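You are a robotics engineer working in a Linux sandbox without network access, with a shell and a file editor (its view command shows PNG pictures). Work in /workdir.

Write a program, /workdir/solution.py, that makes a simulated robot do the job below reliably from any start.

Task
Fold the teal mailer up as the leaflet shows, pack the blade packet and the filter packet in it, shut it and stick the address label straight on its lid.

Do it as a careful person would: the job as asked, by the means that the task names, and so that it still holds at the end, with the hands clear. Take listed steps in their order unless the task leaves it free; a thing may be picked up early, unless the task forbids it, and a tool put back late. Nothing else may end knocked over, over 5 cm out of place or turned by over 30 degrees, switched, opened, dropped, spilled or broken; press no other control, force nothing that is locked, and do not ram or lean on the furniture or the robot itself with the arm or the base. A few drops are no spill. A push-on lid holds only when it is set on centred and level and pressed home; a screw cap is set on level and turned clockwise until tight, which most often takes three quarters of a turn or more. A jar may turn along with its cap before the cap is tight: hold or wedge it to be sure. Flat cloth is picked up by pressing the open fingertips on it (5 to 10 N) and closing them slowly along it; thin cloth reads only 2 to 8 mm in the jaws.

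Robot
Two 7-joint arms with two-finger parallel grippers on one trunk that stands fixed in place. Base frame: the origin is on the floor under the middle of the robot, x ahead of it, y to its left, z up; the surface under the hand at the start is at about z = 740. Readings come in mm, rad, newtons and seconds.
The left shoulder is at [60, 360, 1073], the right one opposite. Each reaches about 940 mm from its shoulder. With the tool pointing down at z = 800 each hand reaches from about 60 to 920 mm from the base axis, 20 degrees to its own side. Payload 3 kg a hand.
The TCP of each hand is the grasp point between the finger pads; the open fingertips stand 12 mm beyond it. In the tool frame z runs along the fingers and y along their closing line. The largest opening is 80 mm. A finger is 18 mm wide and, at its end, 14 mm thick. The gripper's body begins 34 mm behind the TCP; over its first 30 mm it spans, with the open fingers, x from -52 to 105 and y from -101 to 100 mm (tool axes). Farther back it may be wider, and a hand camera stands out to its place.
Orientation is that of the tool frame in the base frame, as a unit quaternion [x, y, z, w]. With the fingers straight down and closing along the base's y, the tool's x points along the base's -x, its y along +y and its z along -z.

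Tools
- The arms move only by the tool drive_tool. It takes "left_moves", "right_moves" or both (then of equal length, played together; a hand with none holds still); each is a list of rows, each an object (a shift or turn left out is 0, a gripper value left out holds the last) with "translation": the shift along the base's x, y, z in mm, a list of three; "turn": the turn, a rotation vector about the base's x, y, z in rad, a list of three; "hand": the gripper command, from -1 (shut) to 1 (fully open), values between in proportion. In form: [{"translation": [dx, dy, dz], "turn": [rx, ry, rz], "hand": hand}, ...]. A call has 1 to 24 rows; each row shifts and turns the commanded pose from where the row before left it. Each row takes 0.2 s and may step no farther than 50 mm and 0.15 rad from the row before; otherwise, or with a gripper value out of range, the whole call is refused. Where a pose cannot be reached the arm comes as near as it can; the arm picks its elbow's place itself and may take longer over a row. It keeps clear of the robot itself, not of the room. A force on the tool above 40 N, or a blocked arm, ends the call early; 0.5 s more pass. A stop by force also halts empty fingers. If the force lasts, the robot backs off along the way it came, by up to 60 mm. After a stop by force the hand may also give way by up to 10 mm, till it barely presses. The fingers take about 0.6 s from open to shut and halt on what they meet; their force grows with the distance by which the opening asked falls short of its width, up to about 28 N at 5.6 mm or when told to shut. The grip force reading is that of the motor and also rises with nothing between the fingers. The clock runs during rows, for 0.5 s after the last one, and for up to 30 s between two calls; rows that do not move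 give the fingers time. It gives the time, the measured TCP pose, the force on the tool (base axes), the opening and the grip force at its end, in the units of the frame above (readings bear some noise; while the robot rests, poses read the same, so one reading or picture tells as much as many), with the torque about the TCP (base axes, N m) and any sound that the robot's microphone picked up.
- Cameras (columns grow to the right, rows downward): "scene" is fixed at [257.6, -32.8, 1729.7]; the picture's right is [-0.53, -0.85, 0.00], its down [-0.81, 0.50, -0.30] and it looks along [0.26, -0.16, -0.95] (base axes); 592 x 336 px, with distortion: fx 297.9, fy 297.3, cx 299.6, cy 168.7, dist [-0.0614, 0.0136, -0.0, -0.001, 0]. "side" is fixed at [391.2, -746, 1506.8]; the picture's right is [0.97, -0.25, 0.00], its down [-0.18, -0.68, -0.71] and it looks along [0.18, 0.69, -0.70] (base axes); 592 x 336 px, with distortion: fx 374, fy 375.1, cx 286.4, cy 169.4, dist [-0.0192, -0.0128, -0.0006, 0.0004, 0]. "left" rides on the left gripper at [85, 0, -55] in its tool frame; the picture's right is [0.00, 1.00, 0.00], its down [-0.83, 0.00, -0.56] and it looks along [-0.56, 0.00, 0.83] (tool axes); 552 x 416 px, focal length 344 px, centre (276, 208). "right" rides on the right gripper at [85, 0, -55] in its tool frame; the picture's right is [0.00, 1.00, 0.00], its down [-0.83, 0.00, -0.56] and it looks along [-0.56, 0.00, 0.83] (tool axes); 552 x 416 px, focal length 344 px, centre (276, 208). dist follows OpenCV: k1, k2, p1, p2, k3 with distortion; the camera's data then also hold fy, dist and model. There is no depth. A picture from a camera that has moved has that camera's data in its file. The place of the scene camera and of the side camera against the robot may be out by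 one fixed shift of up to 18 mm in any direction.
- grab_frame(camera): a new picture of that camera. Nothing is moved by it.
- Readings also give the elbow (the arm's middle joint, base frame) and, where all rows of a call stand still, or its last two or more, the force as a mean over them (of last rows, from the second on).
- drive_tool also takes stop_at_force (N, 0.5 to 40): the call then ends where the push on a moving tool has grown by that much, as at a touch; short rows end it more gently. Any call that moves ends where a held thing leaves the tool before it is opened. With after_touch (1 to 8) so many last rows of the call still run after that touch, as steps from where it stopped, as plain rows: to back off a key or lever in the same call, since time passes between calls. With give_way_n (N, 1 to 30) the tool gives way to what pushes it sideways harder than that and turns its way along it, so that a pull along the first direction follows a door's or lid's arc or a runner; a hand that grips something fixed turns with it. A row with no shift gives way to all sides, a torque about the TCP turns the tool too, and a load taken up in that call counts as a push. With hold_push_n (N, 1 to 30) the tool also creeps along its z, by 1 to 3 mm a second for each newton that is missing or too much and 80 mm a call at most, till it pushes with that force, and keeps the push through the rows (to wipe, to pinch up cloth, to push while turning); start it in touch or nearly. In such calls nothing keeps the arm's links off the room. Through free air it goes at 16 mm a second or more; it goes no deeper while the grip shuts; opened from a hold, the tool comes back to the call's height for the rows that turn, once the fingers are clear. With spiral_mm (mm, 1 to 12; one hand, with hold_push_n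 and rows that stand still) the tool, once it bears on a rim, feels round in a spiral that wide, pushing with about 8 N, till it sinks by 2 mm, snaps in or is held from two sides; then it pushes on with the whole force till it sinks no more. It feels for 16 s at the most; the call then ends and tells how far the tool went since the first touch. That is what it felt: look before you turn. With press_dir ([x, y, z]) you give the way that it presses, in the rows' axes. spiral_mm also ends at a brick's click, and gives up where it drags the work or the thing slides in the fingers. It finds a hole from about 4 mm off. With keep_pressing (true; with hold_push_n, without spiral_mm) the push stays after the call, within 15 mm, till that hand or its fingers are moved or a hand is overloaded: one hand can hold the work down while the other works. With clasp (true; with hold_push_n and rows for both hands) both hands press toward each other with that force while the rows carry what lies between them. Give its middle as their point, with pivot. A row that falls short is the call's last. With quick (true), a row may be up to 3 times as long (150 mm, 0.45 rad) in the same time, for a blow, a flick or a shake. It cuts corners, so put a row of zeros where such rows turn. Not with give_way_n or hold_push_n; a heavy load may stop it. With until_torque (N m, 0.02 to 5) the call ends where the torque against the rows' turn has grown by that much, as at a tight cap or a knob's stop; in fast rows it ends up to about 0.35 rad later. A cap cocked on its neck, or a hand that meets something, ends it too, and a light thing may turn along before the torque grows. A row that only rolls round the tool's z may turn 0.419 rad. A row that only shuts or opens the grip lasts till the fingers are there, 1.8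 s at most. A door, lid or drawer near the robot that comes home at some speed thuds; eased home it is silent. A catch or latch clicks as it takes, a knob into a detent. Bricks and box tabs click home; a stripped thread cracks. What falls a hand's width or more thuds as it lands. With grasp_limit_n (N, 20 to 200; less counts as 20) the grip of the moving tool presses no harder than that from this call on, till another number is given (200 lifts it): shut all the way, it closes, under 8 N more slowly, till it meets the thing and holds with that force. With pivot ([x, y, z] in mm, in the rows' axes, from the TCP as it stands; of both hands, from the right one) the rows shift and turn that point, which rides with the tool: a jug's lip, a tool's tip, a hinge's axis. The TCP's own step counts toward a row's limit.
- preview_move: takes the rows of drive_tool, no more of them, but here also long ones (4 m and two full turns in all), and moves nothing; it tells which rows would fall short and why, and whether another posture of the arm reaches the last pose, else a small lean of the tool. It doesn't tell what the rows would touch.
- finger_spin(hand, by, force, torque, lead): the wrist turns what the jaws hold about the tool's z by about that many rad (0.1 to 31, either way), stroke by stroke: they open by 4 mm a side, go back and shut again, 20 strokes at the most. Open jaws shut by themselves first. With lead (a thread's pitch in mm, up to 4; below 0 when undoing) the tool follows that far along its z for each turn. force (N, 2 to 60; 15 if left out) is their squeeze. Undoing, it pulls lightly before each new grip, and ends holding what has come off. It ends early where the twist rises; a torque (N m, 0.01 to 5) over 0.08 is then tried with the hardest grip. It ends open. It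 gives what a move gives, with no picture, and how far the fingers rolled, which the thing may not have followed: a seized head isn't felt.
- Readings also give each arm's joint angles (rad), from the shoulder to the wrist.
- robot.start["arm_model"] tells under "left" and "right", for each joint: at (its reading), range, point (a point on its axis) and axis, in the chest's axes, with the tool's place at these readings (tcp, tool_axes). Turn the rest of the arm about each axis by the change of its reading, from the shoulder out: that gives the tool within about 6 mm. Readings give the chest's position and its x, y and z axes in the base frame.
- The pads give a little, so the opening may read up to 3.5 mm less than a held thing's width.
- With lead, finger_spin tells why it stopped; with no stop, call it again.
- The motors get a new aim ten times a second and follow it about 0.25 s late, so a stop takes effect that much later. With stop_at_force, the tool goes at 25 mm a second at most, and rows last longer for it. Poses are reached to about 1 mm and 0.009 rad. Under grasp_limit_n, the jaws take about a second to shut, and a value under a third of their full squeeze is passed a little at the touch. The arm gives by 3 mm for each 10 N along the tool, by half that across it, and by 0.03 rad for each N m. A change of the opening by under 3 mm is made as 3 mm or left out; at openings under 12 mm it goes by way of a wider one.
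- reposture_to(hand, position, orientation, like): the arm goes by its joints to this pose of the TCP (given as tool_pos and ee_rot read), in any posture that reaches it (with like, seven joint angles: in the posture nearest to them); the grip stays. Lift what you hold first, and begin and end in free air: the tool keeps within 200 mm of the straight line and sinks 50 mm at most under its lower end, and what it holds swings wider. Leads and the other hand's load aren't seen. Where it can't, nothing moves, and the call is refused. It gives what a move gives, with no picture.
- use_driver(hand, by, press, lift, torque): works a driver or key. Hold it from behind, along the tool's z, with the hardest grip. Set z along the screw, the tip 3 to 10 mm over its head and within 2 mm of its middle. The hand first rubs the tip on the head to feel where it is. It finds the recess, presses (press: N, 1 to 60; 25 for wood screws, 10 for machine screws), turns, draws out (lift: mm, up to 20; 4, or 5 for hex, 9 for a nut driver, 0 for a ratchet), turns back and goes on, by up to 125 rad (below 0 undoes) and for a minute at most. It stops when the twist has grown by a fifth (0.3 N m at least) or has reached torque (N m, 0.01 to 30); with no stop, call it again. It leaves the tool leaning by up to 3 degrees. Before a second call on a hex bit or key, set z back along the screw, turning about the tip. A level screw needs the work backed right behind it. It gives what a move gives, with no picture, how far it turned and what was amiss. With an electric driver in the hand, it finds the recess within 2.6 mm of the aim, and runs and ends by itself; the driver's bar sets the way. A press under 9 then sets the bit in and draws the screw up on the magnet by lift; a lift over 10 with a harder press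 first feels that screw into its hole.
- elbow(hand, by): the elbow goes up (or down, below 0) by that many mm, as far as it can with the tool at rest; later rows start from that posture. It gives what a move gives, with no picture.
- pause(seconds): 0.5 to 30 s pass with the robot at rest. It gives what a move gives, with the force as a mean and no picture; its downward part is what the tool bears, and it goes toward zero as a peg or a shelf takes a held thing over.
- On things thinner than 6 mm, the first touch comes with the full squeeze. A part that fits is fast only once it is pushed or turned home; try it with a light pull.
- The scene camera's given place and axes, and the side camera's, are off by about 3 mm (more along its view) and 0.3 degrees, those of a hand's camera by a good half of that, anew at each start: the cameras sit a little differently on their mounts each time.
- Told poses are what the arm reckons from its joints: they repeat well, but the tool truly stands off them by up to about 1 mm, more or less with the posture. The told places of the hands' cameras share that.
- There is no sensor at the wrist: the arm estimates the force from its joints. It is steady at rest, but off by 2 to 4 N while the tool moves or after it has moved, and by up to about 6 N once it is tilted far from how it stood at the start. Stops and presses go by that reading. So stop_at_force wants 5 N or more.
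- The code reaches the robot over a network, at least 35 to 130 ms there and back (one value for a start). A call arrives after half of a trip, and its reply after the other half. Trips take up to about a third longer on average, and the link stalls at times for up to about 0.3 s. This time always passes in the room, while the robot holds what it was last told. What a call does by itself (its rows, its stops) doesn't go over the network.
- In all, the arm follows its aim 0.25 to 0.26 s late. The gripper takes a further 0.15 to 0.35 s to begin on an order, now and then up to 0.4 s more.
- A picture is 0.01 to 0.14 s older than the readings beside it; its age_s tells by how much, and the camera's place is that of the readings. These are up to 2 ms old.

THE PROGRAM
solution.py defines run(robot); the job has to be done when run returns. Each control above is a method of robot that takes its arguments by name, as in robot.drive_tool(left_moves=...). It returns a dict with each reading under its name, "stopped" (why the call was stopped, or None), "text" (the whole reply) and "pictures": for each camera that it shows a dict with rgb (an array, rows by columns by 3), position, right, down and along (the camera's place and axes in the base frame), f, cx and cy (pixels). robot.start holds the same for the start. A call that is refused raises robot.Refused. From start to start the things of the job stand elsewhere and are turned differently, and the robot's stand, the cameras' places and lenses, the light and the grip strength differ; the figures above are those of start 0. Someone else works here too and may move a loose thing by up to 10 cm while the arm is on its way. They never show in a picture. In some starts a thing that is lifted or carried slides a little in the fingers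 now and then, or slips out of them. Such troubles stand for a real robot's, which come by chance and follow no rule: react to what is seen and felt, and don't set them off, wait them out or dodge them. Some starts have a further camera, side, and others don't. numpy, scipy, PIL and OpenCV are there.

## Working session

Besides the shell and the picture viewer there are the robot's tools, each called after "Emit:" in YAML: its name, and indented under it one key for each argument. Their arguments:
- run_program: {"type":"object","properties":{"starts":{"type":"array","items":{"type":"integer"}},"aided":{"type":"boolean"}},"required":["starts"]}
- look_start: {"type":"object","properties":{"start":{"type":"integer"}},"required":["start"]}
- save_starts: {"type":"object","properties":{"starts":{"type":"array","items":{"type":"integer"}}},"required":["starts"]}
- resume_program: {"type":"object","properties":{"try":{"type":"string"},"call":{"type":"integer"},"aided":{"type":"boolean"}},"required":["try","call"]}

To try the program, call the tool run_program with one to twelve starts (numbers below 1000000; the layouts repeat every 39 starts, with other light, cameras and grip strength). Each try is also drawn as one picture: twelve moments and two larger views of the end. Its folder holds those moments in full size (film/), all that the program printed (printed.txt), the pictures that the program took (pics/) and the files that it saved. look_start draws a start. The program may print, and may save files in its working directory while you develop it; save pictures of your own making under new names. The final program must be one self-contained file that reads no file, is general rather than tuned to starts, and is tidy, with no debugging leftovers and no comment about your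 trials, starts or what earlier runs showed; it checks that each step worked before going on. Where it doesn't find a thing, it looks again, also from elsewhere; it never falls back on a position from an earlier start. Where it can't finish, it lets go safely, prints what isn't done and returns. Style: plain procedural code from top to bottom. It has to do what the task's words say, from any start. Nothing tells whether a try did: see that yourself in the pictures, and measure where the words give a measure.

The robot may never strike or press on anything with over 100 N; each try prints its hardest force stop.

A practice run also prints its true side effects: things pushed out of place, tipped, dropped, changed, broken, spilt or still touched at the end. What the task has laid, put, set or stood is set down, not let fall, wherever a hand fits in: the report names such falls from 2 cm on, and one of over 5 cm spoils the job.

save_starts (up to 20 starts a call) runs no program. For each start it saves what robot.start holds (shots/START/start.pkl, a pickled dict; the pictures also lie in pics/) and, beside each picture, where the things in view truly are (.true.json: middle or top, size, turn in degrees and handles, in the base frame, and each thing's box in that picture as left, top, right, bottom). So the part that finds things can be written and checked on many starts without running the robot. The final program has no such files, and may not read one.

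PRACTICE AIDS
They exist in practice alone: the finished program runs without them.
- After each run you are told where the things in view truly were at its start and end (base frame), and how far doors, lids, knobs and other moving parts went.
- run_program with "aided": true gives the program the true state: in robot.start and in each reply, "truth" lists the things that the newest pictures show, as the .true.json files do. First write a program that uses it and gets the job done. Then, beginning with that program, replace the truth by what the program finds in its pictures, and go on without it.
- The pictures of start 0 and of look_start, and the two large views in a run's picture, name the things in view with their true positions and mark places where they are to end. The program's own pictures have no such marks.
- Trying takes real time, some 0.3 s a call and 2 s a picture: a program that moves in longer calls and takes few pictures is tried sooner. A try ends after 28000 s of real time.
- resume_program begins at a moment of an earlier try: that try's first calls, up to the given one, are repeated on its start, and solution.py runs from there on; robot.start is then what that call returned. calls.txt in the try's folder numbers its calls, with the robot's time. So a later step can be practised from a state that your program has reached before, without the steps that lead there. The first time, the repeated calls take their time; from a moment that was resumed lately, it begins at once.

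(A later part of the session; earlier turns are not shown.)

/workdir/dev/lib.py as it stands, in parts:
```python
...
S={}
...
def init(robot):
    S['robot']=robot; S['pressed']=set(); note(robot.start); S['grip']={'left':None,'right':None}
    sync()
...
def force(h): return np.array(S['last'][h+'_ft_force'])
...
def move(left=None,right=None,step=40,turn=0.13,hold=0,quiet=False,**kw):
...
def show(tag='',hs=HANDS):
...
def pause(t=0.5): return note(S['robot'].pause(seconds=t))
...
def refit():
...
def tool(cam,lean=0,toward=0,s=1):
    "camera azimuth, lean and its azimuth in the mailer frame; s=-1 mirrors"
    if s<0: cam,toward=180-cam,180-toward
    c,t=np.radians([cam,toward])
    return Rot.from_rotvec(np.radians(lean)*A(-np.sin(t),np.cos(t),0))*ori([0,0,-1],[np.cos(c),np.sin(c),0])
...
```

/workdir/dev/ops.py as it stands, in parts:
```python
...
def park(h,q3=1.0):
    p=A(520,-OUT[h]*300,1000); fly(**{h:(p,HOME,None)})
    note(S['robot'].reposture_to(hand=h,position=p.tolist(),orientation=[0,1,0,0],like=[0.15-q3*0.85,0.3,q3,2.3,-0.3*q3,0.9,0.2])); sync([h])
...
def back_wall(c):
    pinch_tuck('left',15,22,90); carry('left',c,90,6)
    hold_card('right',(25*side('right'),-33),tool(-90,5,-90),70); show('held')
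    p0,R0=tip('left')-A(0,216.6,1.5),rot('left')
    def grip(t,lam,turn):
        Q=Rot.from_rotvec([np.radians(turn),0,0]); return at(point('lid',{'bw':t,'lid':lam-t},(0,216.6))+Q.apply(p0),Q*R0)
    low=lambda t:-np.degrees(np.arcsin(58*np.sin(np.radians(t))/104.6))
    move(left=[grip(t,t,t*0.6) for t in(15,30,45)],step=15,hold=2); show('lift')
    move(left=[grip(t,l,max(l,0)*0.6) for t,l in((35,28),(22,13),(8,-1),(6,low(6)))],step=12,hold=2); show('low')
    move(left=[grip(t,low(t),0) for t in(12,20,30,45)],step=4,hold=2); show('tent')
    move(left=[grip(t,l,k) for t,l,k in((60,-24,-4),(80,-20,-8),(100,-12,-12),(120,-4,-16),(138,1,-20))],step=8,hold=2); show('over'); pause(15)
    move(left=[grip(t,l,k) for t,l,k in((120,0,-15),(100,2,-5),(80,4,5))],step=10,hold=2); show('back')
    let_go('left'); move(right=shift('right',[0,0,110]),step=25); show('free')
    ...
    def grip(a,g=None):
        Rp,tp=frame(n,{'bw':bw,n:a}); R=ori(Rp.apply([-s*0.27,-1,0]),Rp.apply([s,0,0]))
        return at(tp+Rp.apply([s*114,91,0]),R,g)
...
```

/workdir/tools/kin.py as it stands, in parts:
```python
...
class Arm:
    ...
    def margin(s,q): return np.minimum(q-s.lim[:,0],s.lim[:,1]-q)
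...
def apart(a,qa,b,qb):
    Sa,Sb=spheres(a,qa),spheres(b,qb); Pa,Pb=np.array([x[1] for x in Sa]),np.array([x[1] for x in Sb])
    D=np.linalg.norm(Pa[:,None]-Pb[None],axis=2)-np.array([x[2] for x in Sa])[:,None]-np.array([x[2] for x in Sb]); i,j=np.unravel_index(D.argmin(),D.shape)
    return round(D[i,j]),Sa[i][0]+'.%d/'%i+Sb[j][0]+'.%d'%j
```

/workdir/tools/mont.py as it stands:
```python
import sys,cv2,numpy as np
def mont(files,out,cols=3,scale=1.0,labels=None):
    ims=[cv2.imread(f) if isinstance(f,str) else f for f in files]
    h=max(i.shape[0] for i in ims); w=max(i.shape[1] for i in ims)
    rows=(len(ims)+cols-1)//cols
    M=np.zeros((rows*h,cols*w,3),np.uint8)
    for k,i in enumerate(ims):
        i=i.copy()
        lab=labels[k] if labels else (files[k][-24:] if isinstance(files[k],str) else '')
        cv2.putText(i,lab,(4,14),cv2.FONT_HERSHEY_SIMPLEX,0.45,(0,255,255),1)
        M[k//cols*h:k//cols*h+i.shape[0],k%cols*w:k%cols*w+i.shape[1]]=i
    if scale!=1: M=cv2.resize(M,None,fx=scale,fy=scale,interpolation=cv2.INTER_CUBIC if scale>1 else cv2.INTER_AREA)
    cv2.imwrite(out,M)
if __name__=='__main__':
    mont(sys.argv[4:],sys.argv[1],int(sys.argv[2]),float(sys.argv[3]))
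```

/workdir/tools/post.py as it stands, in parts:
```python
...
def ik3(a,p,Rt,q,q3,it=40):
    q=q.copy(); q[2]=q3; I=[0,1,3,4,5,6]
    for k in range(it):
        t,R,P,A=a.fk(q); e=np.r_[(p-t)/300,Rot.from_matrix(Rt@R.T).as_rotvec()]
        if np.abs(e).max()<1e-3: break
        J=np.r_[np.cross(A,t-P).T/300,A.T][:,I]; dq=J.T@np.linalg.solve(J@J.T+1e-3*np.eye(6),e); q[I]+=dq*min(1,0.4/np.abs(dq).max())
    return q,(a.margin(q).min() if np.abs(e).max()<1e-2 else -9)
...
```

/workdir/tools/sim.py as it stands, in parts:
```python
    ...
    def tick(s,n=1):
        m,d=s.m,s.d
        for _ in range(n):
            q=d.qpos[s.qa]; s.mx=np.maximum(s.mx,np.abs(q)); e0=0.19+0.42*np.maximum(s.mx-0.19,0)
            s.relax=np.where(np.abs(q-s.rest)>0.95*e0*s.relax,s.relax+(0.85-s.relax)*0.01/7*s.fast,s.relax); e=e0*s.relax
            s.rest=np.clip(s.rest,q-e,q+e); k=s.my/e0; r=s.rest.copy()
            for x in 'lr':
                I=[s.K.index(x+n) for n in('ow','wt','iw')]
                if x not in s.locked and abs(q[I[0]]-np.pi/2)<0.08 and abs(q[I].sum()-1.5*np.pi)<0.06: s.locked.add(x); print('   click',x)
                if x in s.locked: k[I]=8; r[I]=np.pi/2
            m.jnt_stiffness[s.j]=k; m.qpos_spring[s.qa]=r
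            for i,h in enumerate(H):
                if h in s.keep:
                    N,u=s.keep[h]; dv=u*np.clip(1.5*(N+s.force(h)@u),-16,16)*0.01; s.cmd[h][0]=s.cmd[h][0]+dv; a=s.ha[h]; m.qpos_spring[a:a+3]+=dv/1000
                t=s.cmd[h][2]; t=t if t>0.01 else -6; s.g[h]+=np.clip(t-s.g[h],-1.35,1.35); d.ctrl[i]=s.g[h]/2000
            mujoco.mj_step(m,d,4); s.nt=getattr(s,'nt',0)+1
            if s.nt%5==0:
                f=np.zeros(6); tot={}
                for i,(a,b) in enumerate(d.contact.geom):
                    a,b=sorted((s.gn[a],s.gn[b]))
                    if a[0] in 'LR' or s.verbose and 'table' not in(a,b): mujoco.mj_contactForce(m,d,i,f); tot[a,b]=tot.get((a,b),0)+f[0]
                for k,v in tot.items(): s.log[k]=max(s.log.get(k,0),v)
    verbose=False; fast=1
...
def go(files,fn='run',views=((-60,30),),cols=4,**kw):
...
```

Emit:
resume_program:
  try: "027_start31"
  call: 77
  aided: true

```text
start 31: the program ran to its end; ended at 499 s after 114 calls; force stops 1, the hardest at 40 N; side effects: none; picture: runs/028_start31/film.png
truly, at the start (base frame, mm): teal mailer middle [595.0, -122.0, 741.0], turned -90.0 degrees; blade packet middle [574.0, 214.0, 748.0], turned 47.0 degrees; teal mailer inside top [599.0, -122.0, 743.0], turned -90.0 degrees; filter packet middle [721.0, 181.0, 748.0], turned -72.0 degrees; address label middle [614.0, -404.0, 815.0], turned -94.0 degrees; teal mailer right front ear middle [514.0, -231.0, 741.0], turned to -0.0 degrees (shut 90.0, open 0.0); teal mailer right outer wall middle [595.0, -240.0, 741.0], turned to -0.0 degrees (shut 90.0, open 0.0); teal mailer right wall top middle [596.0, -272.0, 741.0], turned to 0.0 degrees (shut 90.0, open 0.0); teal mailer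 right inner wall middle [596.0, -304.0, 741.0], turned to 0.0 degrees (shut 90.0, open 0.0); teal mailer left inner wall middle [594.0, 59.0, 741.0], turned to 0.0 degrees (shut 90.0, open 0.0); teal mailer front wall middle [512.0, -123.0, 741.0], turned to 0.0 degrees (shut 90.0, open 0.0); teal mailer left wall top middle [594.0, 28.0, 741.0], turned to 0.0 degrees (shut 90.0, open 0.0); label feeder middle [659.0, -407.0, 777.0], turned -94.0 degrees; teal mailer left front ear middle [512.0, -14.0, 741.0], turned to -0.0 degrees (shut 90.0, open 0.0); teal mailer right back ear middle [677.0, -230.0, 741.0], turned to 0.0 degrees (shut 90.0, open 0.0); teal mailer left outer wall middle [594.0, -5.0, 741.0], turned to -0.0 degrees (shut 90.0, open 0.0)
truly, at the end (base frame, mm): teal mailer middle [573.0, 8.0, 750.0], turned 92.0 degrees; blade packet middle [563.0, 180.0, 748.0], turned 40.0 degrees; teal mailer inside top [569.0, 7.0, 751.0], turned 92.0 degrees; filter packet middle [720.0, 186.0, 748.0], turned -74.0 degrees; address label middle [614.0, -404.0, 815.0], turned -94.0 degrees; teal mailer left wall top middle [567.0, -78.0, 807.0], turned to 89.0 degrees (shut 90.0, open 0.0); teal mailer left outer wall middle [572.0, -81.0, 779.0], turned to 89.5 degrees (shut 90.0, open 0.0); teal mailer left inner wall middle [571.0, -74.0, 779.0], turned to 90.3 degrees (shut 90.0, open 0.0); teal mailer left front ear middle [602.0, -77.0, 783.0], turned to 89.4 degrees (shut 90.0, open 0.0); teal mailer right wall top middle [560.0, 92.0, 807.0], turned to 88.6 degrees (shut 90.0, open 0.0); teal mailer right inner wall middle [565.0, 89.0, 779.0], turned to 90.7 degrees (shut 90.0, open 0.0); teal mailer right outer wall middle [565.0, 96.0, 779.0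], turned to 89.5 degrees (shut 90.0, open 0.0); teal mailer front wall middle [622.0, 9.0, 787.0], turned to 88.7 degrees (shut 90.0, open 0.0); teal mailer left back ear middle [496.0, -104.0, 742.0], turned to 1.1 degrees (shut 90.0, open 0.0); teal mailer back wall middle [490.0, 4.0, 741.0], turned to 9.2 degrees (shut 90.0, open 0.0); teal mailer right back ear middle [488.0, 113.0, 743.0], turned to 2.6 degrees (shut 90.0, open 0.0)
truly, parts that move: teal mailer right front ear turns from 90 (shut) to 0 (open) degrees: -0 at the start, -0.5 to 133.8 on the way, 89.5 at the end; teal mailer right outer wall turns from 90 (shut) to 0 (open) degrees: -0 at the start, -0 to 90.5 on the way, 89.5 at the end; teal mailer right wall top turns from 90 (shut) to 0 (open) degrees: 0 at the start, 0 to 99.6 on the way, 88.6 at the end; teal mailer right inner wall turns from 90 (shut) to 0 (open) degrees: 0 at the start, 0 to 108.6 on the way, 90.7 at the end; teal mailer left inner wall turns from 90 (shut) to 0 (open) degrees: 0 at the start, 0 to 108 on the way, 90.3 at the end; teal mailer front wall turns from 90 (shut) to 0 (open) degrees: 0 at the start, 0 to 132.7 on the way, 88.7 at the end; teal mailer left wall top turns from 90 (shut) to 0 (open) degrees: 0 at the start, 0 to 99.6 on the way, 89 at the end; teal mailer left front ear turns from 90 (shut) to 0 (open) degrees: -0 at the start, -0.2 to 130.4 on the way, 89.4 at the end
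=87 rfe=89 riw=91 row=90 rwt=88
458.4 ear | r tip[-71.7, -16.9, 36.1] F[1.0, -0.5, -1.8] g0.0 | box[1, -1, 2] y90.0 t0 | bw=9 fw=87 lfe=130 rfe=89 riw=91 row=90 rwt=88
464.4 .ear up | r tip[-124.0, -32.3, 105.3] F[2.0, 0.2, -0.7] g0.0 | box[1, -1, 2] y90.0 t0 | bw=9 fw=87 lfe=74 rfe=89 riw=91 row=90 rwt=89
469.1 tilt | l tip[65.8, -56.6, 33.4] F[-1.4, -1.5, 11.6] g2.6 | r tip[-188.9, -7.8, 44.4] F[-0.2, 0.2, -1.4] g0.0 | box[7, -1, 30] y91.0 t18 | fw=87 lfe=74 rbe=15 rfe=89 riw=91 row=90 rwt=89
471.7 .down | l tip[56.7, -56.3, 24.7] F[2.4, -2.3, 7.0] g2.6 | r tip[-189.1, -7.8, 44.3] F[1.1, -0.3, -0.4] g0.0 | box[2, -1, 3] y90.0 t1 | fw=87 lfe=74 liw=10 low=21 lwt=11 rbe=3 rfe=89 riw=91 row=90 rwt=89
474.7 raised | l tip[56.6, -56.3, 24.6] F[2.5, -1.6, 7.7] g2.6 | r tip[-102.9, -8.0, 104.3] F[0.4, 1.0, -1.7] g0.0 | box[2, -1, 2] y90.0 t0 | fw=87 lfe=88 liw=6 low=81 lwt=14 rbe=3 rfe=89 riw=91 row=90 rwt=88
477.1 over | l tip[56.5, -56.2, 24.5] F[3.3, 0.3, 8.8] g2.6 | r tip[-77.1, -8.3, 68.6] F[0.4, -0.4, 2.2] g41.8 | box[2, -1, 1] y90.0 t0 | bw=9 fw=87 lfe=90 liw=12 low=90 lwt=70 rfe=89 riw=91 row=90 rwt=88
479.5 down | l tip[55.3, -56.0, 24.2] F[0.5, -1.8, 7.0] g2.6 | r tip[-81.1, -8.5, 29.3] F[4.4, -1.4, 1.8] g26.4 | box[1, -1, 1] y90.0 t0 | bw=9 fw=87 lfe=90 liw=59 low=90 lwt=100 rfe=89 riw=91 row=90 rwt=88
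481.1 .a | r tip[-80.0, -8.2, 23.6] F[5.0, -0.9, 4.8] g26.4 | box[1, -1, 1] y90.0 t0 | bw=9 fw=87 lfe=90 liw=60 low=90 lwt=99 rfe=89 riw=91 row=90 rwt=88
482.5 .b | r tip[-80.5, -8.2, 23.4] F[3.8, 0.4, 5.3] g19.0 | box[0, -1, 1] y90.0 t0 | bw=9 fw=87 lfe=89 liw=79 low=89 lwt=86 rfe=89 riw=91 row=90 rwt=88
483.9 .c | r tip[-84.6, -8.5, 23.8] F[-0.7, -0.2, 7.0] g9.1 | box[0, -1, 1] y90.0 t0 | bw=9 fw=87 lfe=90 liw=108 low=90 lwt=72 rfe=89 riw=91 row=90 rwt=89
  press None ['heard: click, click']
487.2 .d | r tip[-82.7, -8.3, 14.8] F[2.4, 1.2, 11.7] g13.0 | box[1, -1, 1] y90.0 t0 | bw=9 fw=87 lfe=90 liw=92 low=90 lwt=87 rfe=89 riw=91 row=90 rwt=89
490.2 .e | r tip[-84.4, -8.9, 15.0] F[-2.8, 4.4, 19.8] g9.4 | box[1, -1, 1] y90.0 t0 | bw=9 fw=87 lfe=90 liw=92 low=90 lwt=88 rfe=89 riw=91 row=90 rwt=89
493.9 shut | r tip[-83.5, -9.6, 14.9] F[-2.1, 3.8, 19.5] g14.4 | box[1, -1, 1] y90.0 t0 | bw=9 fw=88 lfe=90 liw=91 low=90 lwt=90 rfe=89 riw=91 row=90 rwt=89
496.3 off | l tip[56.2, -56.2, 24.3] F[1.0, 0.1, 9.4] g2.6 | r tip[-84.6, -8.5, 88.3] F[2.5, -1.8, -0.3] g24.2 | box[1, -1, 2] y90.0 t0 | fw=88 lfe=89 liw=90 low=90 lwt=89 rbe=3 rfe=89 riw=91 row=90 rwt=89
```

```bash
cd /workdir; cut -c1-230 runs/028_start31/printed.txt | head -48
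```

```text
259.8 .pinched | l tip[14.7, 216.7, 24.5] F[-1.0, 0.1, 0.7] g2.6 | box[-1, 1, 2] y89.0 t0 | llw=96 rlw=93 tf=90
263.6 carried | l tip[14.7, 217.0, 24.6] F[0.7, 0.4, 2.2] g2.6 | box[-1, 1, 2] y90.0 t0 | llw=96 rlw=93 tf=90
273.7 held | l tip[14.8, 216.8, 24.9] F[2.1, -3.7, 0.7] g2.6 | r tip[-25.8, -33.8, 3.4] F[-2.4, 6.4, 23.4] g70.3 | box[-1, 1, 1] y90.0 t0 | fw=78 llw=96 rlw=93 tf=90
  SHORT left [-0.5  3.6 -2.2] 0.011 []
276.5 lift | l tip[14.6, 161.9, 135.0] F[0.5, 2.6, -1.8] g2.6 | r tip[-25.6, -34.9, 3.6] F[-2.1, 4.0, 23.6] g70.3 | box[-1, 0, 3] y90.0 t2 | bw=34 fw=78 llw=96 lid=11 rlw=93 tf=70
280.1 low | l tip[14.2, 216.5, 23.5] F[2.4, -6.7, 1.3] g2.6 | r tip[-25.5, -35.0, 3.3] F[-1.1, 3.0, 22.1] g70.3 | box[-1, 0, 1] y90.0 t0 | fw=78 llw=96 lid=-3 rlw=93 tf=90
  STOP stopped in row 7 (right hand): the force on the tool passed its limit 
282.0 tent | l tip[15.2, 210.4, 21.2] F[-0.5, -0.4, 1.1] g2.6 | r tip[-25.3, -38.8, 3.8] F[2.0, -0.3, 2.3] g70.1 | box[-1, -5, 2] y90.0 t0 | fw=78 llw=96 lid=-4 rlw=93 tf=93
286.0 over | l tip[14.7, 124.3, 64.5] F[0.7, 7.4, 1.9] g2.6 | r tip[-26.0, -40.1, 4.6] F[1.8, -4.8, 2.8] g70.3 | box[-3, -94, 2] y90.0 t0 | bw=13 fw=77 llw=96 rlw=93 tf=56
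303.9 back | l tip[14.3, 163.7, 88.8] F[-2.2, -8.2, -4.1] g2.6 | r tip[-24.5, -37.2, 5.3] F[1.0, 3.8, 5.5] g70.3 | box[1, -40, 3] y91.0 t2 | bw=18 fw=77 llw=95 rlw=93 tf=72
309.2 free | l tip[44.9, 159.8, 162.5] F[0.2, 0.3, 0.4] g39.6 | r tip[-25.7, -38.7, 113.1] F[2.1, 0.5, -0.6] g70.3 | box[0, -40, 11] y91.0 t9 | bw=10 fw=77 rlw=93 tf=81
328.1 .pinched | r tip[-55.5, -55.3, 35.1] F[1.5, 0.3, -1.6] g2.6 | box[0, 0, 8] y91.0 t7 | bw=9 fw=80 llw=95
329.5 held | l tip[361.1, 86.1, 248.1] F[0.1, -1.1, 0.4] g39.6 | r tip[-55.3, -56.2, 21.6] F[0.8, 2.1, 11.1] g2.6 | box[1, -1, 2] y91.0 t0 | bw=9 fw=86 llw=95
336.5 .ear0 | l tip[114.0, 58.4, 38.5] F[0.6, -0.0, 1.3] g0.0 | box[1, -1, 2] y91.0 t0 | bw=9 fw=87 rlw=93
343.5 ear | l tip[65.0, 37.7, 41.0] F[1.4, -2.0, 0.1] g0.0 | box[1, -1, 2] y91.0 t0 | bw=9 fw=87 rlw=93
353.8 .ear up | l tip[89.9, 30.2, 111.5] F[1.2, -0.5, -0.6] g24.0 | box[1, -1, 2] y91.0 t0 | bw=9 fw=87
356.4 .ear0 | l tip[121.6, -73.2, 33.5] F[0.6, -0.3, 0.4] g0.0 | box[1, -1, 2] y91.0 t0 | bw=9 fw=87
359.6 ear | l tip[71.3, -16.9, 36.1] F[2.8, -1.4, 0.1] g0.0 | box[1, -1, 2] y91.0 t0 | bw=9 fw=87 rfe=134
365.6 .ear up | l tip[123.3, -32.4, 106.1] F[0.1, -0.3, 0.4] g0.0 | box[1, -1, 2] y91.0 t0 | bw=9 fw=87 rfe=76
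371.8 tilt | l tip[188.7, -8.1, 44.5] F[0.2, -0.7, 1.0] g0.0 | r tip[-64.0, -55.5, 50.4] F[2.2, -0.3, -1.5] g2.6 | box[-4, 0, 39] y91.0 t14 | fw=82 liw=4 low=3 lwt=5 rfe=76
375.0 .down | l tip[188.6, -7.9, 44.4] F[0.6, 0.2, -0.2] g0.0 | r tip[-55.5, -56.2, 21.4] F[1.4, 2.9, 6.8] g2.6 | box[0, 0, 2] y91.0 t0 | fw=86 rfe=76 riw=8 row=24 rwt=9
378.1 raised | l tip[102.1, -8.1, 104.5] F[0.7, -1.0, 0.0] g0.0 | r tip[-55.3, -56.5, 21.2] F[1.0, 2.9, 8.1] g2.6 | box[0, -1, 2] y91.0 t0 | fw=86 rfe=89 riw=5 row=86 rwt=6
380.5 over | l tip[76.7, -8.0, 68.2] F[2.4, -1.5, 2.2] g41.8 | r tip[-55.3, -56.5, 21.2] F[1.5, 2.9, 6.1] g2.6 | box[0, -1, 2] y91.0 t0 | bw=9 fw=87 rfe=90 riw=12 row=90 rwt=70
382.9 down | l tip[80.6, -7.1, 29.2] F[-1.9, -0.1, 3.9] g26.2 | r tip[-55.0, -56.3, 21.1] F[3.0, 2.2, 7.3] g2.6 | box[1, -1, 1] y91.0 t0 | bw=9 fw=87 rfe=90 riw=56 row=90 rwt=100
384.5 .a | l tip[80.2, -7.9, 22.8] F[-1.8, 0.1, 4.9] g26.4 | box[1, -1, 1] y91.0 t0 | bw=9 fw=87 rfe=90 riw=59 row=90 rwt=99
386.4 .b | l tip[81.1, -7.9, 23.1] F[-0.7, 1.7, 7.3] g19.7 | box[1, -1, 1] y91.0 t0 | bw=9 fw=87 rfe=90 riw=76 row=90 rwt=87
388.4 .c | l tip[86.2, -8.3, 23.5] F[3.8, 3.3, 10.2] g9.1 | box[1, -1, 1] y91.0 t0 | bw=9 fw=87 rfe=90 riw=109 row=90 rwt=72
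  press None ['heard: click, click']
392.1 .d | l tip[83.7, -8.1, 15.7] F[3.9, 1.8, 11.0] g13.9 | box[0, -1, 1] y91.0 t0 | bw=9 fw=87 rfe=90 riw=98 row=90 rwt=82
395.5 .e | l tip[84.9, -9.0, 15.5] F[10.6, 4.8, 19.9] g9.4 | box[0, -1, 1] y91.0 t0 | bw=9 fw=87 rfe=90 riw=97 row=90 rwt=84
399.5 shut | l tip[83.7, -9.6, 14.9] F[4.4, 7.8, 18.8] g14.4 | box[0, -2, 1] y91.0 t0 | bw=9 fw=87 rfe=90 riw=91 row=90 rwt=89
  SHORT left [ 0.1 -0.1 -4. ] 0.007 []
402.1 off | l tip[84.6, -8.8, 89.0] F[0.4, -0.9, -0.5] g24.2 | r tip[-55.6, -57.3, 21.4] F[1.8, 1.1, 9.6] g2.6 | box[0, -2, 2] y91.0 t0 | fw=87 rfe=89 riw=91 row=90 rwt=89
423.2 .pinched | l tip[55.9, -55.8, 35.2] F[0.7, -1.7, 0.2] g2.6 | box[1, 0, 13] y91.0 t0 | bw=9 fw=87 rfe=89 riw=91 rlw=93 row=90 rwt=88
427.0 carried | l tip[56.4, -55.7, 35.4] F[1.0, -0.8, 1.4] g2.6 | box[1, -1, 14] y90.0 t1 | bw=9 fw=87 rfe=89 riw=91 rlw=93 row=90 rwt=88
435.2 .ear0 | r tip[-115.1, 59.1, 38.2] F[4.1, -2.2, 0.8] g0.0 | box[1, -2, 2] y91.0 t0 | fw=87 llw=95 rfe=89 riw=91 row=89 rwt=88
442.2 ear | r tip[-64.8, 38.3, 40.6] F[0.2, -1.1, -1.9] g0.0 | box[1, -2, 2] y90.0 t0 | bw=9 fw=87 llw=95 rfe=89 riw=91 row=90 rwt=88
452.5 .ear up | r tip[-90.7, 29.9, 110.7] F[0.3, -1.1, -2.9] g24.0 | box[1, -2, 2] y90.0 t0 | fw=87 rfe=89 riw=91 row=90 rwt=88
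455.1 .ear0 | r tip[-122.6, -73.1, 33.9] F[0.2, -1.3, -1.2] g0.0 | box[1, -2, 2] y90.0 t0 | bw=9 fw=87 rfe=89 riw=91 row=90 rwt=88
458.4 ear | r tip[-71.7, -16.9, 36.1] F[1.0, -0.5, -1.8] g0.0 | box[1, -1, 2] y90.0 t0 | bw=9 fw=87 lfe=130 rfe=89 riw=91 row=90 rwt=88
464.4 .ear up | r tip[-124.0, -32.3, 105.3] F[2.0, 0.2, -0.7] g0.0 | box[1, -1, 2] y90.0 t0 | bw=9 fw=87 lfe=74 rfe=89 riw=91 row=90 rwt=89
469.1 tilt | l tip[65.8, -56.6, 33.4] F[-1.4, -1.5, 11.6] g2.6 | r tip[-188.9, -7.8, 44.4] F[-0.2, 0.2, -1.4] g0.0 | box[7, -1, 30] y91.0 t18 | fw=87 lfe=74 rbe=15 rfe=89 riw=91 row=90 rwt=89
471.7 .down | l tip[56.7, -56.3, 24.7] F[2.4, -2.3, 7.0] g2.6 | r tip[-189.1, -7.8, 44.3] F[1.1, -0.3, -0.4] g0.0 | box[2, -1, 3] y90.0 t1 | fw=87 lfe=74 liw=10 low=21 lwt=11 rbe=3 rfe=89 riw=91 row=90 rwt=89
474.7 raised | l tip[56.6, -56.3, 24.6] F[2.5, -1.6, 7.7] g2.6 | r tip[-102.9, -8.0, 104.3] F[0.4, 1.0, -1.7] g0.0 | box[2, -1, 2] y90.0 t0 | fw=87 lfe=88 liw=6 low=81 lwt=14 rbe=3 rfe=89 riw=91 row=90 rwt=88
477.1 over | l tip[56.5, -56.2, 24.5] F[3.3, 0.3, 8.8] g2.6 | r tip[-77.1, -8.3, 68.6] F[0.4, -0.4, 2.2] g41.8 | box[2, -1, 1] y90.0 t0 | bw=9 fw=87 lfe=90 liw=12 low=90 lwt=70 rfe=89 riw=91 row=90 rwt=88
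479.5 down | l tip[55.3, -56.0, 24.2] F[0.5, -1.8, 7.0] g2.6 | r tip[-81.1, -8.5, 29.3] F[4.4, -1.4, 1.8] g26.4 | box[1, -1, 1] y90.0 t0 | bw=9 fw=87 lfe=90 liw=59 low=90 lwt=100 rfe=89 riw=91 row=90 rwt=88
481.1 .a | r tip[-80.0, -8.2, 23.6] F[5.0, -0.9, 4.8] g26.4 | box[1, -1, 1] y90.0 t0 | bw=9 fw=87 lfe=90 liw=60 low=90 lwt=99 rfe=89 riw=91 row=90 rwt=88
482.5 .b | r tip[-80.5, -8.2, 23.4] F[3.8, 0.4, 5.3] g19.0 | box[0, -1, 1] y90.0 t0 | bw=9 fw=87 lfe=89 liw=79 low=89 lwt=86 rfe=89 riw=91 row=90 rwt=88
```

View /workdir/runs/028_start31/film.png

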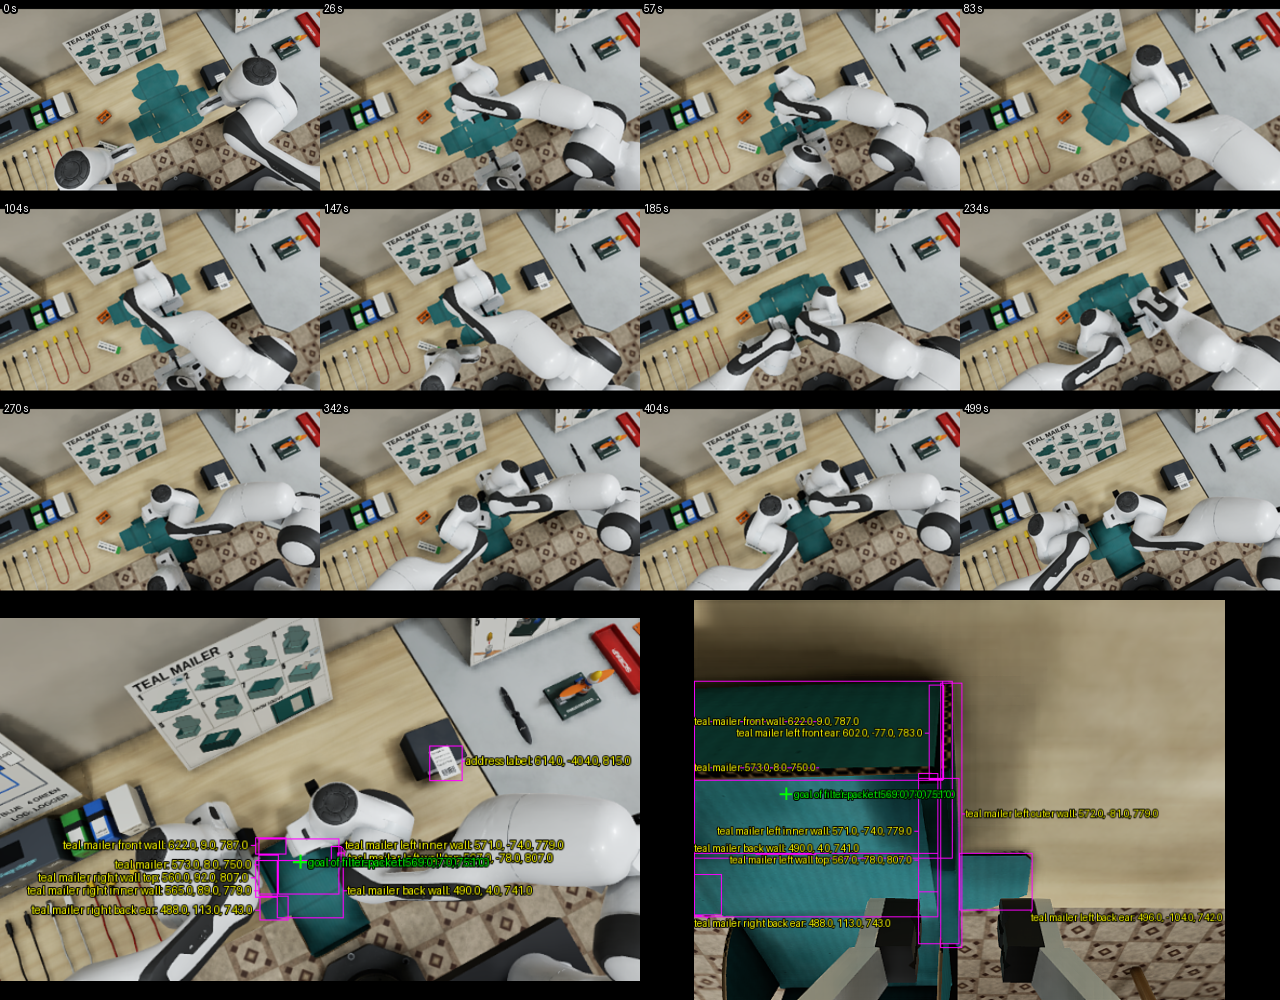

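```bash
cd /workdir; python - <<'E'
s=open('tools/sim.py').read()
s=s.replace("                for k,v in tot.items(): s.log","                for h in H: tot['F',h[0]]=np.linalg.norm(s.force(h))\n                for k,v in tot.items(): s.log")
open('tools/sim.py','w').write(s)
s=open('dev/ops.py').read()
a=s.index("    move(left=[grip(t,t,t*0.6)"); b=s.index("    move(left=[grip(t,l,k) for t,l,k in((60")
s=s[:a]+'''    if S.get('old'):
        move(left=[grip(t,t,t*0.6) for t in(15,30,45)],step=15,hold=2); show('lift')
        move(left=[grip(t,l,max(l,0)*0.6) for t,l in((35,28),(22,13),(8,-1),(6,low(6)))],step=12,hold=2); show('low')
        move(left=[grip(t,low(t),0) for t in(12,20,30,45)],step=4,hold=2); show('tent')
    else:
        move(left=[grip(t,t+2,t*0.35) for t in(15,30,45,58)],step=15,hold=2); show('lift'); pause(6)
        move(left=[grip(t,t,k) for t,k in((45,12),(30,0))]+[grip(24,14,-14),grip(16,2,-26),grip(12,low(12)+1,-34)],step=12,hold=2); show('low')
        move(left=[grip(t,low(t)+1,k) for t,k in((20,-36),(30,-36),(45,-30))],step=2,hold=2); show('tent')
'''+s[b:]
s=s.replace("((60,-24,-4),(80,-20,-8),(100,-12,-12),(120,-4,-16),(138,1,-20))","((60,-24,-26),(80,-20,-22),(100,-12,-20),(120,-4,-20),(138,1,-20))")
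s=s.replace("tool(-90,5,-90),70); show","tool(-90,5,-90),70,20); show")
open('dev/ops.py','w').write(s)
E
cat > /tmp/t.py <<'E'
import sys; sys.path.insert(0,'/workdir/tools')
from post import *
def f(G,rb):
    globals().update({k:v for k,v in G.items() if k not in('PAN','H','P')})
    S['old']=int(sys.argv[1])
    init(rb); refit(); park('left'); park('right'); back_wall((570,-60))
rb=go(['dev/lib.py','dev/ops.py'],fn=f,c=(600,-60),yaw=90,rest={'fw':80,'tf':102,'llw':93,'rlw':93},views=((170,10),),cols=4,edge=350)
E
python /tmp/t.py 1 | cut -c1-220 | tail -14;python /tmp/t.py 0 | cut -c1-220 | tail -14
```

```text
        F/l:0 F/r:24 Lf+/tf:28 Lf-/tf:28 Rf+/base:10 Rf-/base:10 
24.3 lift | l tip[15.0, 158.8, 137.2] F[0.2, 2.2, -0.6] g2.7 | r tip[-25.0, -33.2, 3.8] F[-0.1, -0.8, 20.0] g70.0 | box[0, 0, 2] y90.0 t1 | bw=40 fw=80 llw=93 lid=6 rlw=93 tf=71
        F/l:19 F/r:21 Lf+/tf:27 Lf-/tf:31 Rf+/base:11 Rf-/base:11 !arms=(43.0, 'l7.12/l5.1')
27.8 low | l tip[15.1, 216.2, 25.0] F[0.3, 0.3, 0.7] g2.7 | r tip[-25.0, -33.2, 3.6] F[-0.1, -0.9, 20.0] g70.0 | box[0, 0, 2] y90.0 t0 | bw=3 fw=80 llw=93 lid=-5 rlw=93 tf=92
        F/l:12 F/r:20 Lf+/tf:28 Lf-/tf:31 Rf+/base:10 Rf-/base:10 !arms=(45.0, 'l7.12/l5.1')
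30.3 tent | l tip[15.2, 192.9, 24.7] F[1.3, 8.6, -1.1] g2.8 | r tip[-25.2, -34.4, 4.6] F[-1.1, -7.3, 20.0] g70.0 | box[0, -2, 6] y89.9 t5 | bw=33 fw=80 llw=93 lid=-62 rlw=93 tf=116
        F/l:24 F/r:23 Lf+/tf:27 Lf-/tf:39 Rf+/base:12 Rf-/base:12 
34.2 over | l tip[15.2, 125.8, 64.2] F[1.0, 11.7, 0.6] g2.8 | r tip[-25.1, -34.0, 3.6] F[-0.7, -5.1, 20.0] g70.0 | box[0, -2, 2] y89.8 t0 | bw=132 fw=80 lbe=-4 llw=93 lid=-133 rbe=-4 rlw=93 tf=73
        F/l:17 F/r:22 Lf+/tf:24 Lf-/tf:34 Rf+/base:10 Rf-/base:11 !left_unreach=(-6.63, '') !left_lim=(0.0, 'j6')
36.9 back | l tip[15.1, 166.3, 89.1] F[0.7, -0.4, -0.6] g2.7 | r tip[-25.1, -33.7, 3.6] F[-0.6, -3.6, 20.0] g70.0 | box[0, -2, 2] y89.8 t0 | bw=78 fw=80 llw=93 lid=-74 rlw=93 tf=91
        F/l:12 F/r:21 Lf+/tf:28 Lf-/tf:33 Rf+/base:10 Rf-/base:10 
40.6 free | l tip[45.0, 159.9, 163.1] F[-0.0, 0.0, -0.0] g40.0 | r tip[-25.0, -33.0, 110.0] F[-0.0, -0.0, -0.0] g70.0 | box[0, -2, 2] y89.8 t0 | bw=74 fw=80 llw=93 lid=-84 rlw=93 tf=102
        F/l:43 F/r:24 Lf+/tf:17 Lf-/tf:17 Rf+/base:10 Rf-/base:10 
calls 22 time 41 cpu 6
        F/l:0 F/r:24 Lf+/tf:28 Lf-/tf:28 Rf+/base:10 Rf-/base:10 
25.1 lift | l tip[15.0, 129.4, 163.1] F[0.2, 2.3, -0.6] g2.7 | r tip[-25.0, -33.2, 3.7] F[-0.1, -0.9, 20.0] g70.0 | box[0, 0, 2] y90.0 t0 | bw=55 fw=80 llw=93 lid=5 rlw=93 tf=50
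        F/l:19 F/r:21 Lf+/tf:27 Lf-/tf:31 Rf+/base:11 Rf-/base:11 !arms=(51.0, 'l7.12/l5.1')
30.0 low | l tip[15.1, 228.7, 22.7] F[0.4, 4.0, 0.3] g2.7 | r tip[-25.0, -33.3, 3.6] F[-0.2, -1.2, 20.0] g70.0 | box[0, 0, 2] y90.0 t0 | bw=6 fw=80 llw=93 lid=-9 rlw=93 tf=59
        F/l:12 F/r:20 Lf+/tf:28 Lf-/tf:31 Rf+/base:10 Rf-/base:10 !arms=(52.0, 'l7.12/l5.1') !left_lim=(0.0, 'j6') !left_unreach=(-64.02, '')
33.9 tent | l tip[15.1, 204.9, 23.2] F[0.7, 6.6, -1.2] g2.8 | r tip[-25.0, -33.5, 3.6] F[-0.3, -2.4, 20.0] g70.0 | box[0, -1, 2] y89.9 t0 | bw=42 fw=80 llw=93 lid=-64 rlw=93 tf=82
        F/l:11 F/r:20 Lf+/tf:26 Lf-/tf:32 Rf+/base:10 Rf-/base:10 !left_unreach=(-61.12, '') !left_lim=(0.0, 'j6')
37.6 over | l tip[15.2, 125.8, 64.2] F[0.9, 11.8, 0.6] g2.8 | r tip[-25.1, -33.8, 3.7] F[-0.4, -3.9, 19.9] g70.0 | box[0, -1, 2] y89.9 t0 | bw=132 fw=80 lbe=-4 llw=93 lid=-134 rbe=-4 rlw=93 tf=73
        F/l:17 F/r:22 Lf+/tf:25 Lf-/tf:34 Rf+/base:11 Rf-/base:12 !left_unreach=(-24.06, '') !left_lim=(0.0, 'j6')
40.3 back | l tip[15.1, 166.3, 89.1] F[0.6, -0.4, -0.6] g2.7 | r tip[-25.1, -33.6, 3.6] F[-0.4, -2.9, 20.0] g70.0 | box[0, -1, 2] y89.9 t0 | bw=79 fw=80 llw=93 lid=-74 rlw=93 tf=91
        F/l:12 F/r:20 Lf+/tf:28 Lf-/tf:33 Rf+/base:10 Rf-/base:10 
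44.0 free | l tip[45.0, 159.9, 163.1] F[-0.0, 0.0, -0.0] g40.0 | r tip[-25.0, -33.0, 110.0] F[-0.0, -0.0, -0.0] g70.0 | box[0, -1, 2] y89.9 t0 | bw=74 fw=80 llw=93 lid=-84 rlw=93 tf=102
        F/l:43 F/r:24 Lf+/tf:17 Lf-/tf:17 Rf+/base:10 Rf-/base:10 
calls 23 time 44 cpu 7
```

```bash
cd /workdir; sed -n 78,100p runs/028_start31/calls.txt | tr '\n' ';'; echo; sed -n 108,125p runs/028_start31/calls.txt | tr '\n' ';'; python - <<'E'
import json
for l in open('/workdir/runs/028_start31/log.jsonl'):
    d=json.loads(l)
    if d['tag'] in('.pinched','held','lift','low','over','back','ear','tilt','down'): print(d['tag'],d['left_joint angles'],d['right_joint angles'])
E
```

```text
78 240.6 s grab_frame;79 244.3 s drive_tool;80 245.8 s reposture_to;81 250.0 s drive_tool;82 252.6 s reposture_to;83 256.2 s drive_tool;84 257.8 s drive_tool;85 259.8 s drive_tool;86 262.4 s drive_tool;87 263.6 s drive_tool;88 269.1 s drive_tool;89 270.3 s drive_tool;90 271.9 s drive_tool;91 273.7 s drive_tool;92 276.5 s drive_tool;93 280.1 s drive_tool;94 282.0 s drive_tool;95 286.0 s drive_tool;96 301.6 s pause;97 303.9 s drive_tool;98 306.5 s drive_tool;99 307.5 s drive_tool;100 309.2 s drive_tool;
108 328.1 s drive_tool;109 329.5 s drive_tool;110 332.9 s drive_tool;111 334.3 s drive_tool;112 336.5 s drive_tool;113 341.9 s drive_tool;114 343.5 s drive_tool;115 348.1 s pause;116 350.9 s drive_tool;117 352.8 s drive_tool;118 353.8 s drive_tool;119 355.0 s drive_tool;120 356.4 s drive_tool;121 359.6 s drive_tool;122 363.2 s pause;123 365.6 s drive_tool;124 368.0 s drive_tool;125 370.4 s drive_tool;.pinched [0.143, 0.703, 0.531, 2.175, 0.01, 0.141, -1.061] [-0.384, -0.178, 0.511, 2.447, 0.117, 0.85, 0.044]
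held [0.279, 0.567, 0.569, 2.527, 0.072, -0.143, -0.911] [-0.131, 0.86, 0.607, 1.855, -0.675, 0.719, -2.274]
lift [-0.283, 0.559, 1.005, 2.232, 0.182, 0.703, -0.956] [-0.129, 0.86, 0.606, 1.854, -0.677, 0.717, -2.274]
low [0.316, 0.565, 0.534, 2.529, 0.037, -0.169, -0.873] [-0.129, 0.86, 0.606, 1.852, -0.677, 0.717, -2.276]
over [0.641, 0.492, 0.175, 2.457, 0.089, -0.307, -0.956] [-0.127, 0.862, 0.604, 1.843, -0.679, 0.719, -2.274]
back [-0.033, 0.475, 0.801, 2.428, 0.061, 0.185, -0.934] [-0.127, 0.859, 0.606, 1.848, -0.677, 0.721, -2.272]
.pinched [-0.408, -0.18, 0.534, 2.445, 0.122, 0.855, 0.038] [-0.262, 0.857, 0.609, 1.836, -0.045, 0.536, -1.368]
held [-0.408, -0.18, 0.534, 2.445, 0.122, 0.855, 0.038] [-0.25, 0.887, 0.595, 1.819, -0.054, 0.522, -1.37]
ear [-0.017, 0.923, 0.766, 1.691, -0.813, 1.082, -2.803] [-0.246, 0.885, 0.593, 1.82, -0.058, 0.518, -1.368]
ear [-0.134, 0.922, 0.71, 1.77, -0.677, 0.639, -2.241] [-0.246, 0.887, 0.593, 1.82, -0.058, 0.518, -1.37]
tilt [-0.845, 1.21, 1.031, 2.093, -0.476, 0.368, -2.875] [-0.492, 0.949, 0.801, 1.869, 0.054, 0.532, -1.569]
over [-0.052, 0.813, 0.675, 1.761, -0.672, 0.81, -2.183] [-0.25, 0.887, 0.595, 1.819, -0.061, 0.522, -1.37]
down [-0.023, 0.88, 0.627, 1.744, -0.714, 0.761, -2.164] [-0.25, 0.887, 0.597, 1.822, -0.061, 0.517, -1.37]
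.pinched [-0.063, 0.967, 0.616, 1.658, -0.164, 0.532, -1.114] [-0.344, -0.173, 0.469, 2.443, 0.103, 0.857, 0.056]
ear [-0.209, 0.871, 0.646, 1.915, -0.157, 0.417, -1.183] [-0.084, 0.719, 0.689, 1.99, -0.738, 0.895, -2.845]
ear [-0.211, 0.873, 0.648, 1.916, -0.157, 0.417, -1.185] [-0.162, 0.726, 0.606, 2.042, -0.506, 0.468, -2.386]
tilt [-0.534, 1.077, 0.906, 1.969, -0.08, 0.361, -1.461] [-0.967, 1.049, 1.011, 2.267, -0.188, 0.34, -3.17]
over [-0.216, 0.874, 0.651, 1.916, -0.152, 0.421, -1.192] [-0.038, 0.597, 0.532, 2.04, -0.503, 0.634, -2.313]
down [-0.215, 0.874, 0.653, 1.916, -0.152, 0.417, -1.19] [-0.007, 0.677, 0.48, 2.025, -0.56, 0.564, -2.281]
```

```bash
cd /workdir; cat >> tools/post.py <<'E'
def follow(a,path,h,q,d):
    qs=[];mg=9;err=0
    for w in path: q,e=a.ik(w[h][0]+d,w[h][1],q,it=12); qs.append(q); mg=min(mg,a.margin(q).min()); err=max(err,e)
    return qs,(mg if err<3 else -err)
def search(rb,path,h,qo=None,D=((0,0,0),),n=24,tag='',top=6):
    path=[path[i] for i in np.unique(np.linspace(0,len(path)-1,n).astype(int))]; a=rb.arm[h]; out=[]; seen=[]; o=[x for x in H if x!=h][0]
    for q3 in(-0.9,-0.4,0.1,0.6,1.0,1.4):
        for q5 in(-1.8,0,1.8):
            for q7 in(-2.6,-0.8,1.0):
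                q,m=ik3(a,*path[0][h][:2],np.array([0.5-q3,0.6,q3,2.1,q5,0.6,q7]),q3)
                if m<0.05 or any(np.abs(q-x).max()<0.2 for x in seen): continue
                seen.append(q); res=[]
                for d in D:
                    d=np.array(d,float); qs,mg=follow(a,path,h,a.ik(path[0][h][0]+d,path[0][h][1],q,it=30)[0],d); cl=999
                    if qo is not None:
                        po,_=follow(rb.arm[o],path,o,rb.arm[o].ik(path[0][o][0]+d,path[0][o][1],np.array(qo,float),it=30)[0],d)
                        cl=min((apart(a,x,rb.arm[o],y)[0]) for x,y in zip(qs,po))
                    res.append((round(mg,2),cl))
                out.append((min(min(m/0.3,c/60) for m,c in res),q.round(1).tolist(),res))
    print(tag,h)
    for x in sorted(out,reverse=True)[:top]: print('   %.2f'%x[0],x[1],[(float(a),int(b)) for a,b in x[2]])
E
cat > /tmp/t.py <<'E'
import sys; sys.path.insert(0,'/workdir/tools')
from post import *
P={}
def f(G,rb):
    globals().update({k:v for k,v in G.items() if k not in('PAN','H','P')})
    G['show']=lambda tag='',*a: P.setdefault(tag,len(rb.path))
    init(rb); refit(); park('left'); park('right'); back_wall((570,-60))
rb=go(['dev/lib.py','dev/ops.py'],fn=f,c=(600,-60),yaw=90,rest={'fw':80,'tf':102,'llw':93,'rlw':93},views=((170,10),),cols=4,edge=350)
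print(rb.q['right'].round(1))
search(rb,rb.path[P['held']:P['back']],'left',[-0.4,1.1,0.9,1.8,-1,0.9,-2.1],D=((0,0,0),(0,100,0),(50,0,0)),tag='tent',n=30)
E
time python /tmp/t.py | tail -8
```

```text
[-0.5  0.9  1.1  1.9 -0.9  1.  -2.2]
tent left
   0.63 [-0.4, 1.0, 1.0, 2.4, -1.6, 0.4, 0.3] [(0.41, 52), (0.19, 58), (0.39, 41)]
   0.27 [1.9, 0.7, -0.9, 2.4, 1.7, 0.7, -1.9] [(0.26, 52), (0.08, 58), (0.28, 41)]
   0.23 [1.4, 0.5, -0.4, 2.4, 1.6, 0.4, -2.0] [(0.23, 52), (0.07, 58), (0.24, 41)]
   0.20 [0.9, 0.4, 0.1, 2.4, 1.4, 0.2, -1.9] [(0.22, 52), (0.06, 58), (0.23, 41)]
   -292.53 [0.4, 0.5, 0.6, 2.4, 1.0, -0.0, -1.6] [(-87.76, 52), (0.06, 58), (-79.67, 41)]
   -628.03 [0.1, 0.6, 0.6, 2.4, -1.1, -0.0, 0.0] [(-60.52, 52), (-188.41, 58), (0.37, 41)]
real	0m14.555s
user	0m14.483s
sys	0m0.150s
```

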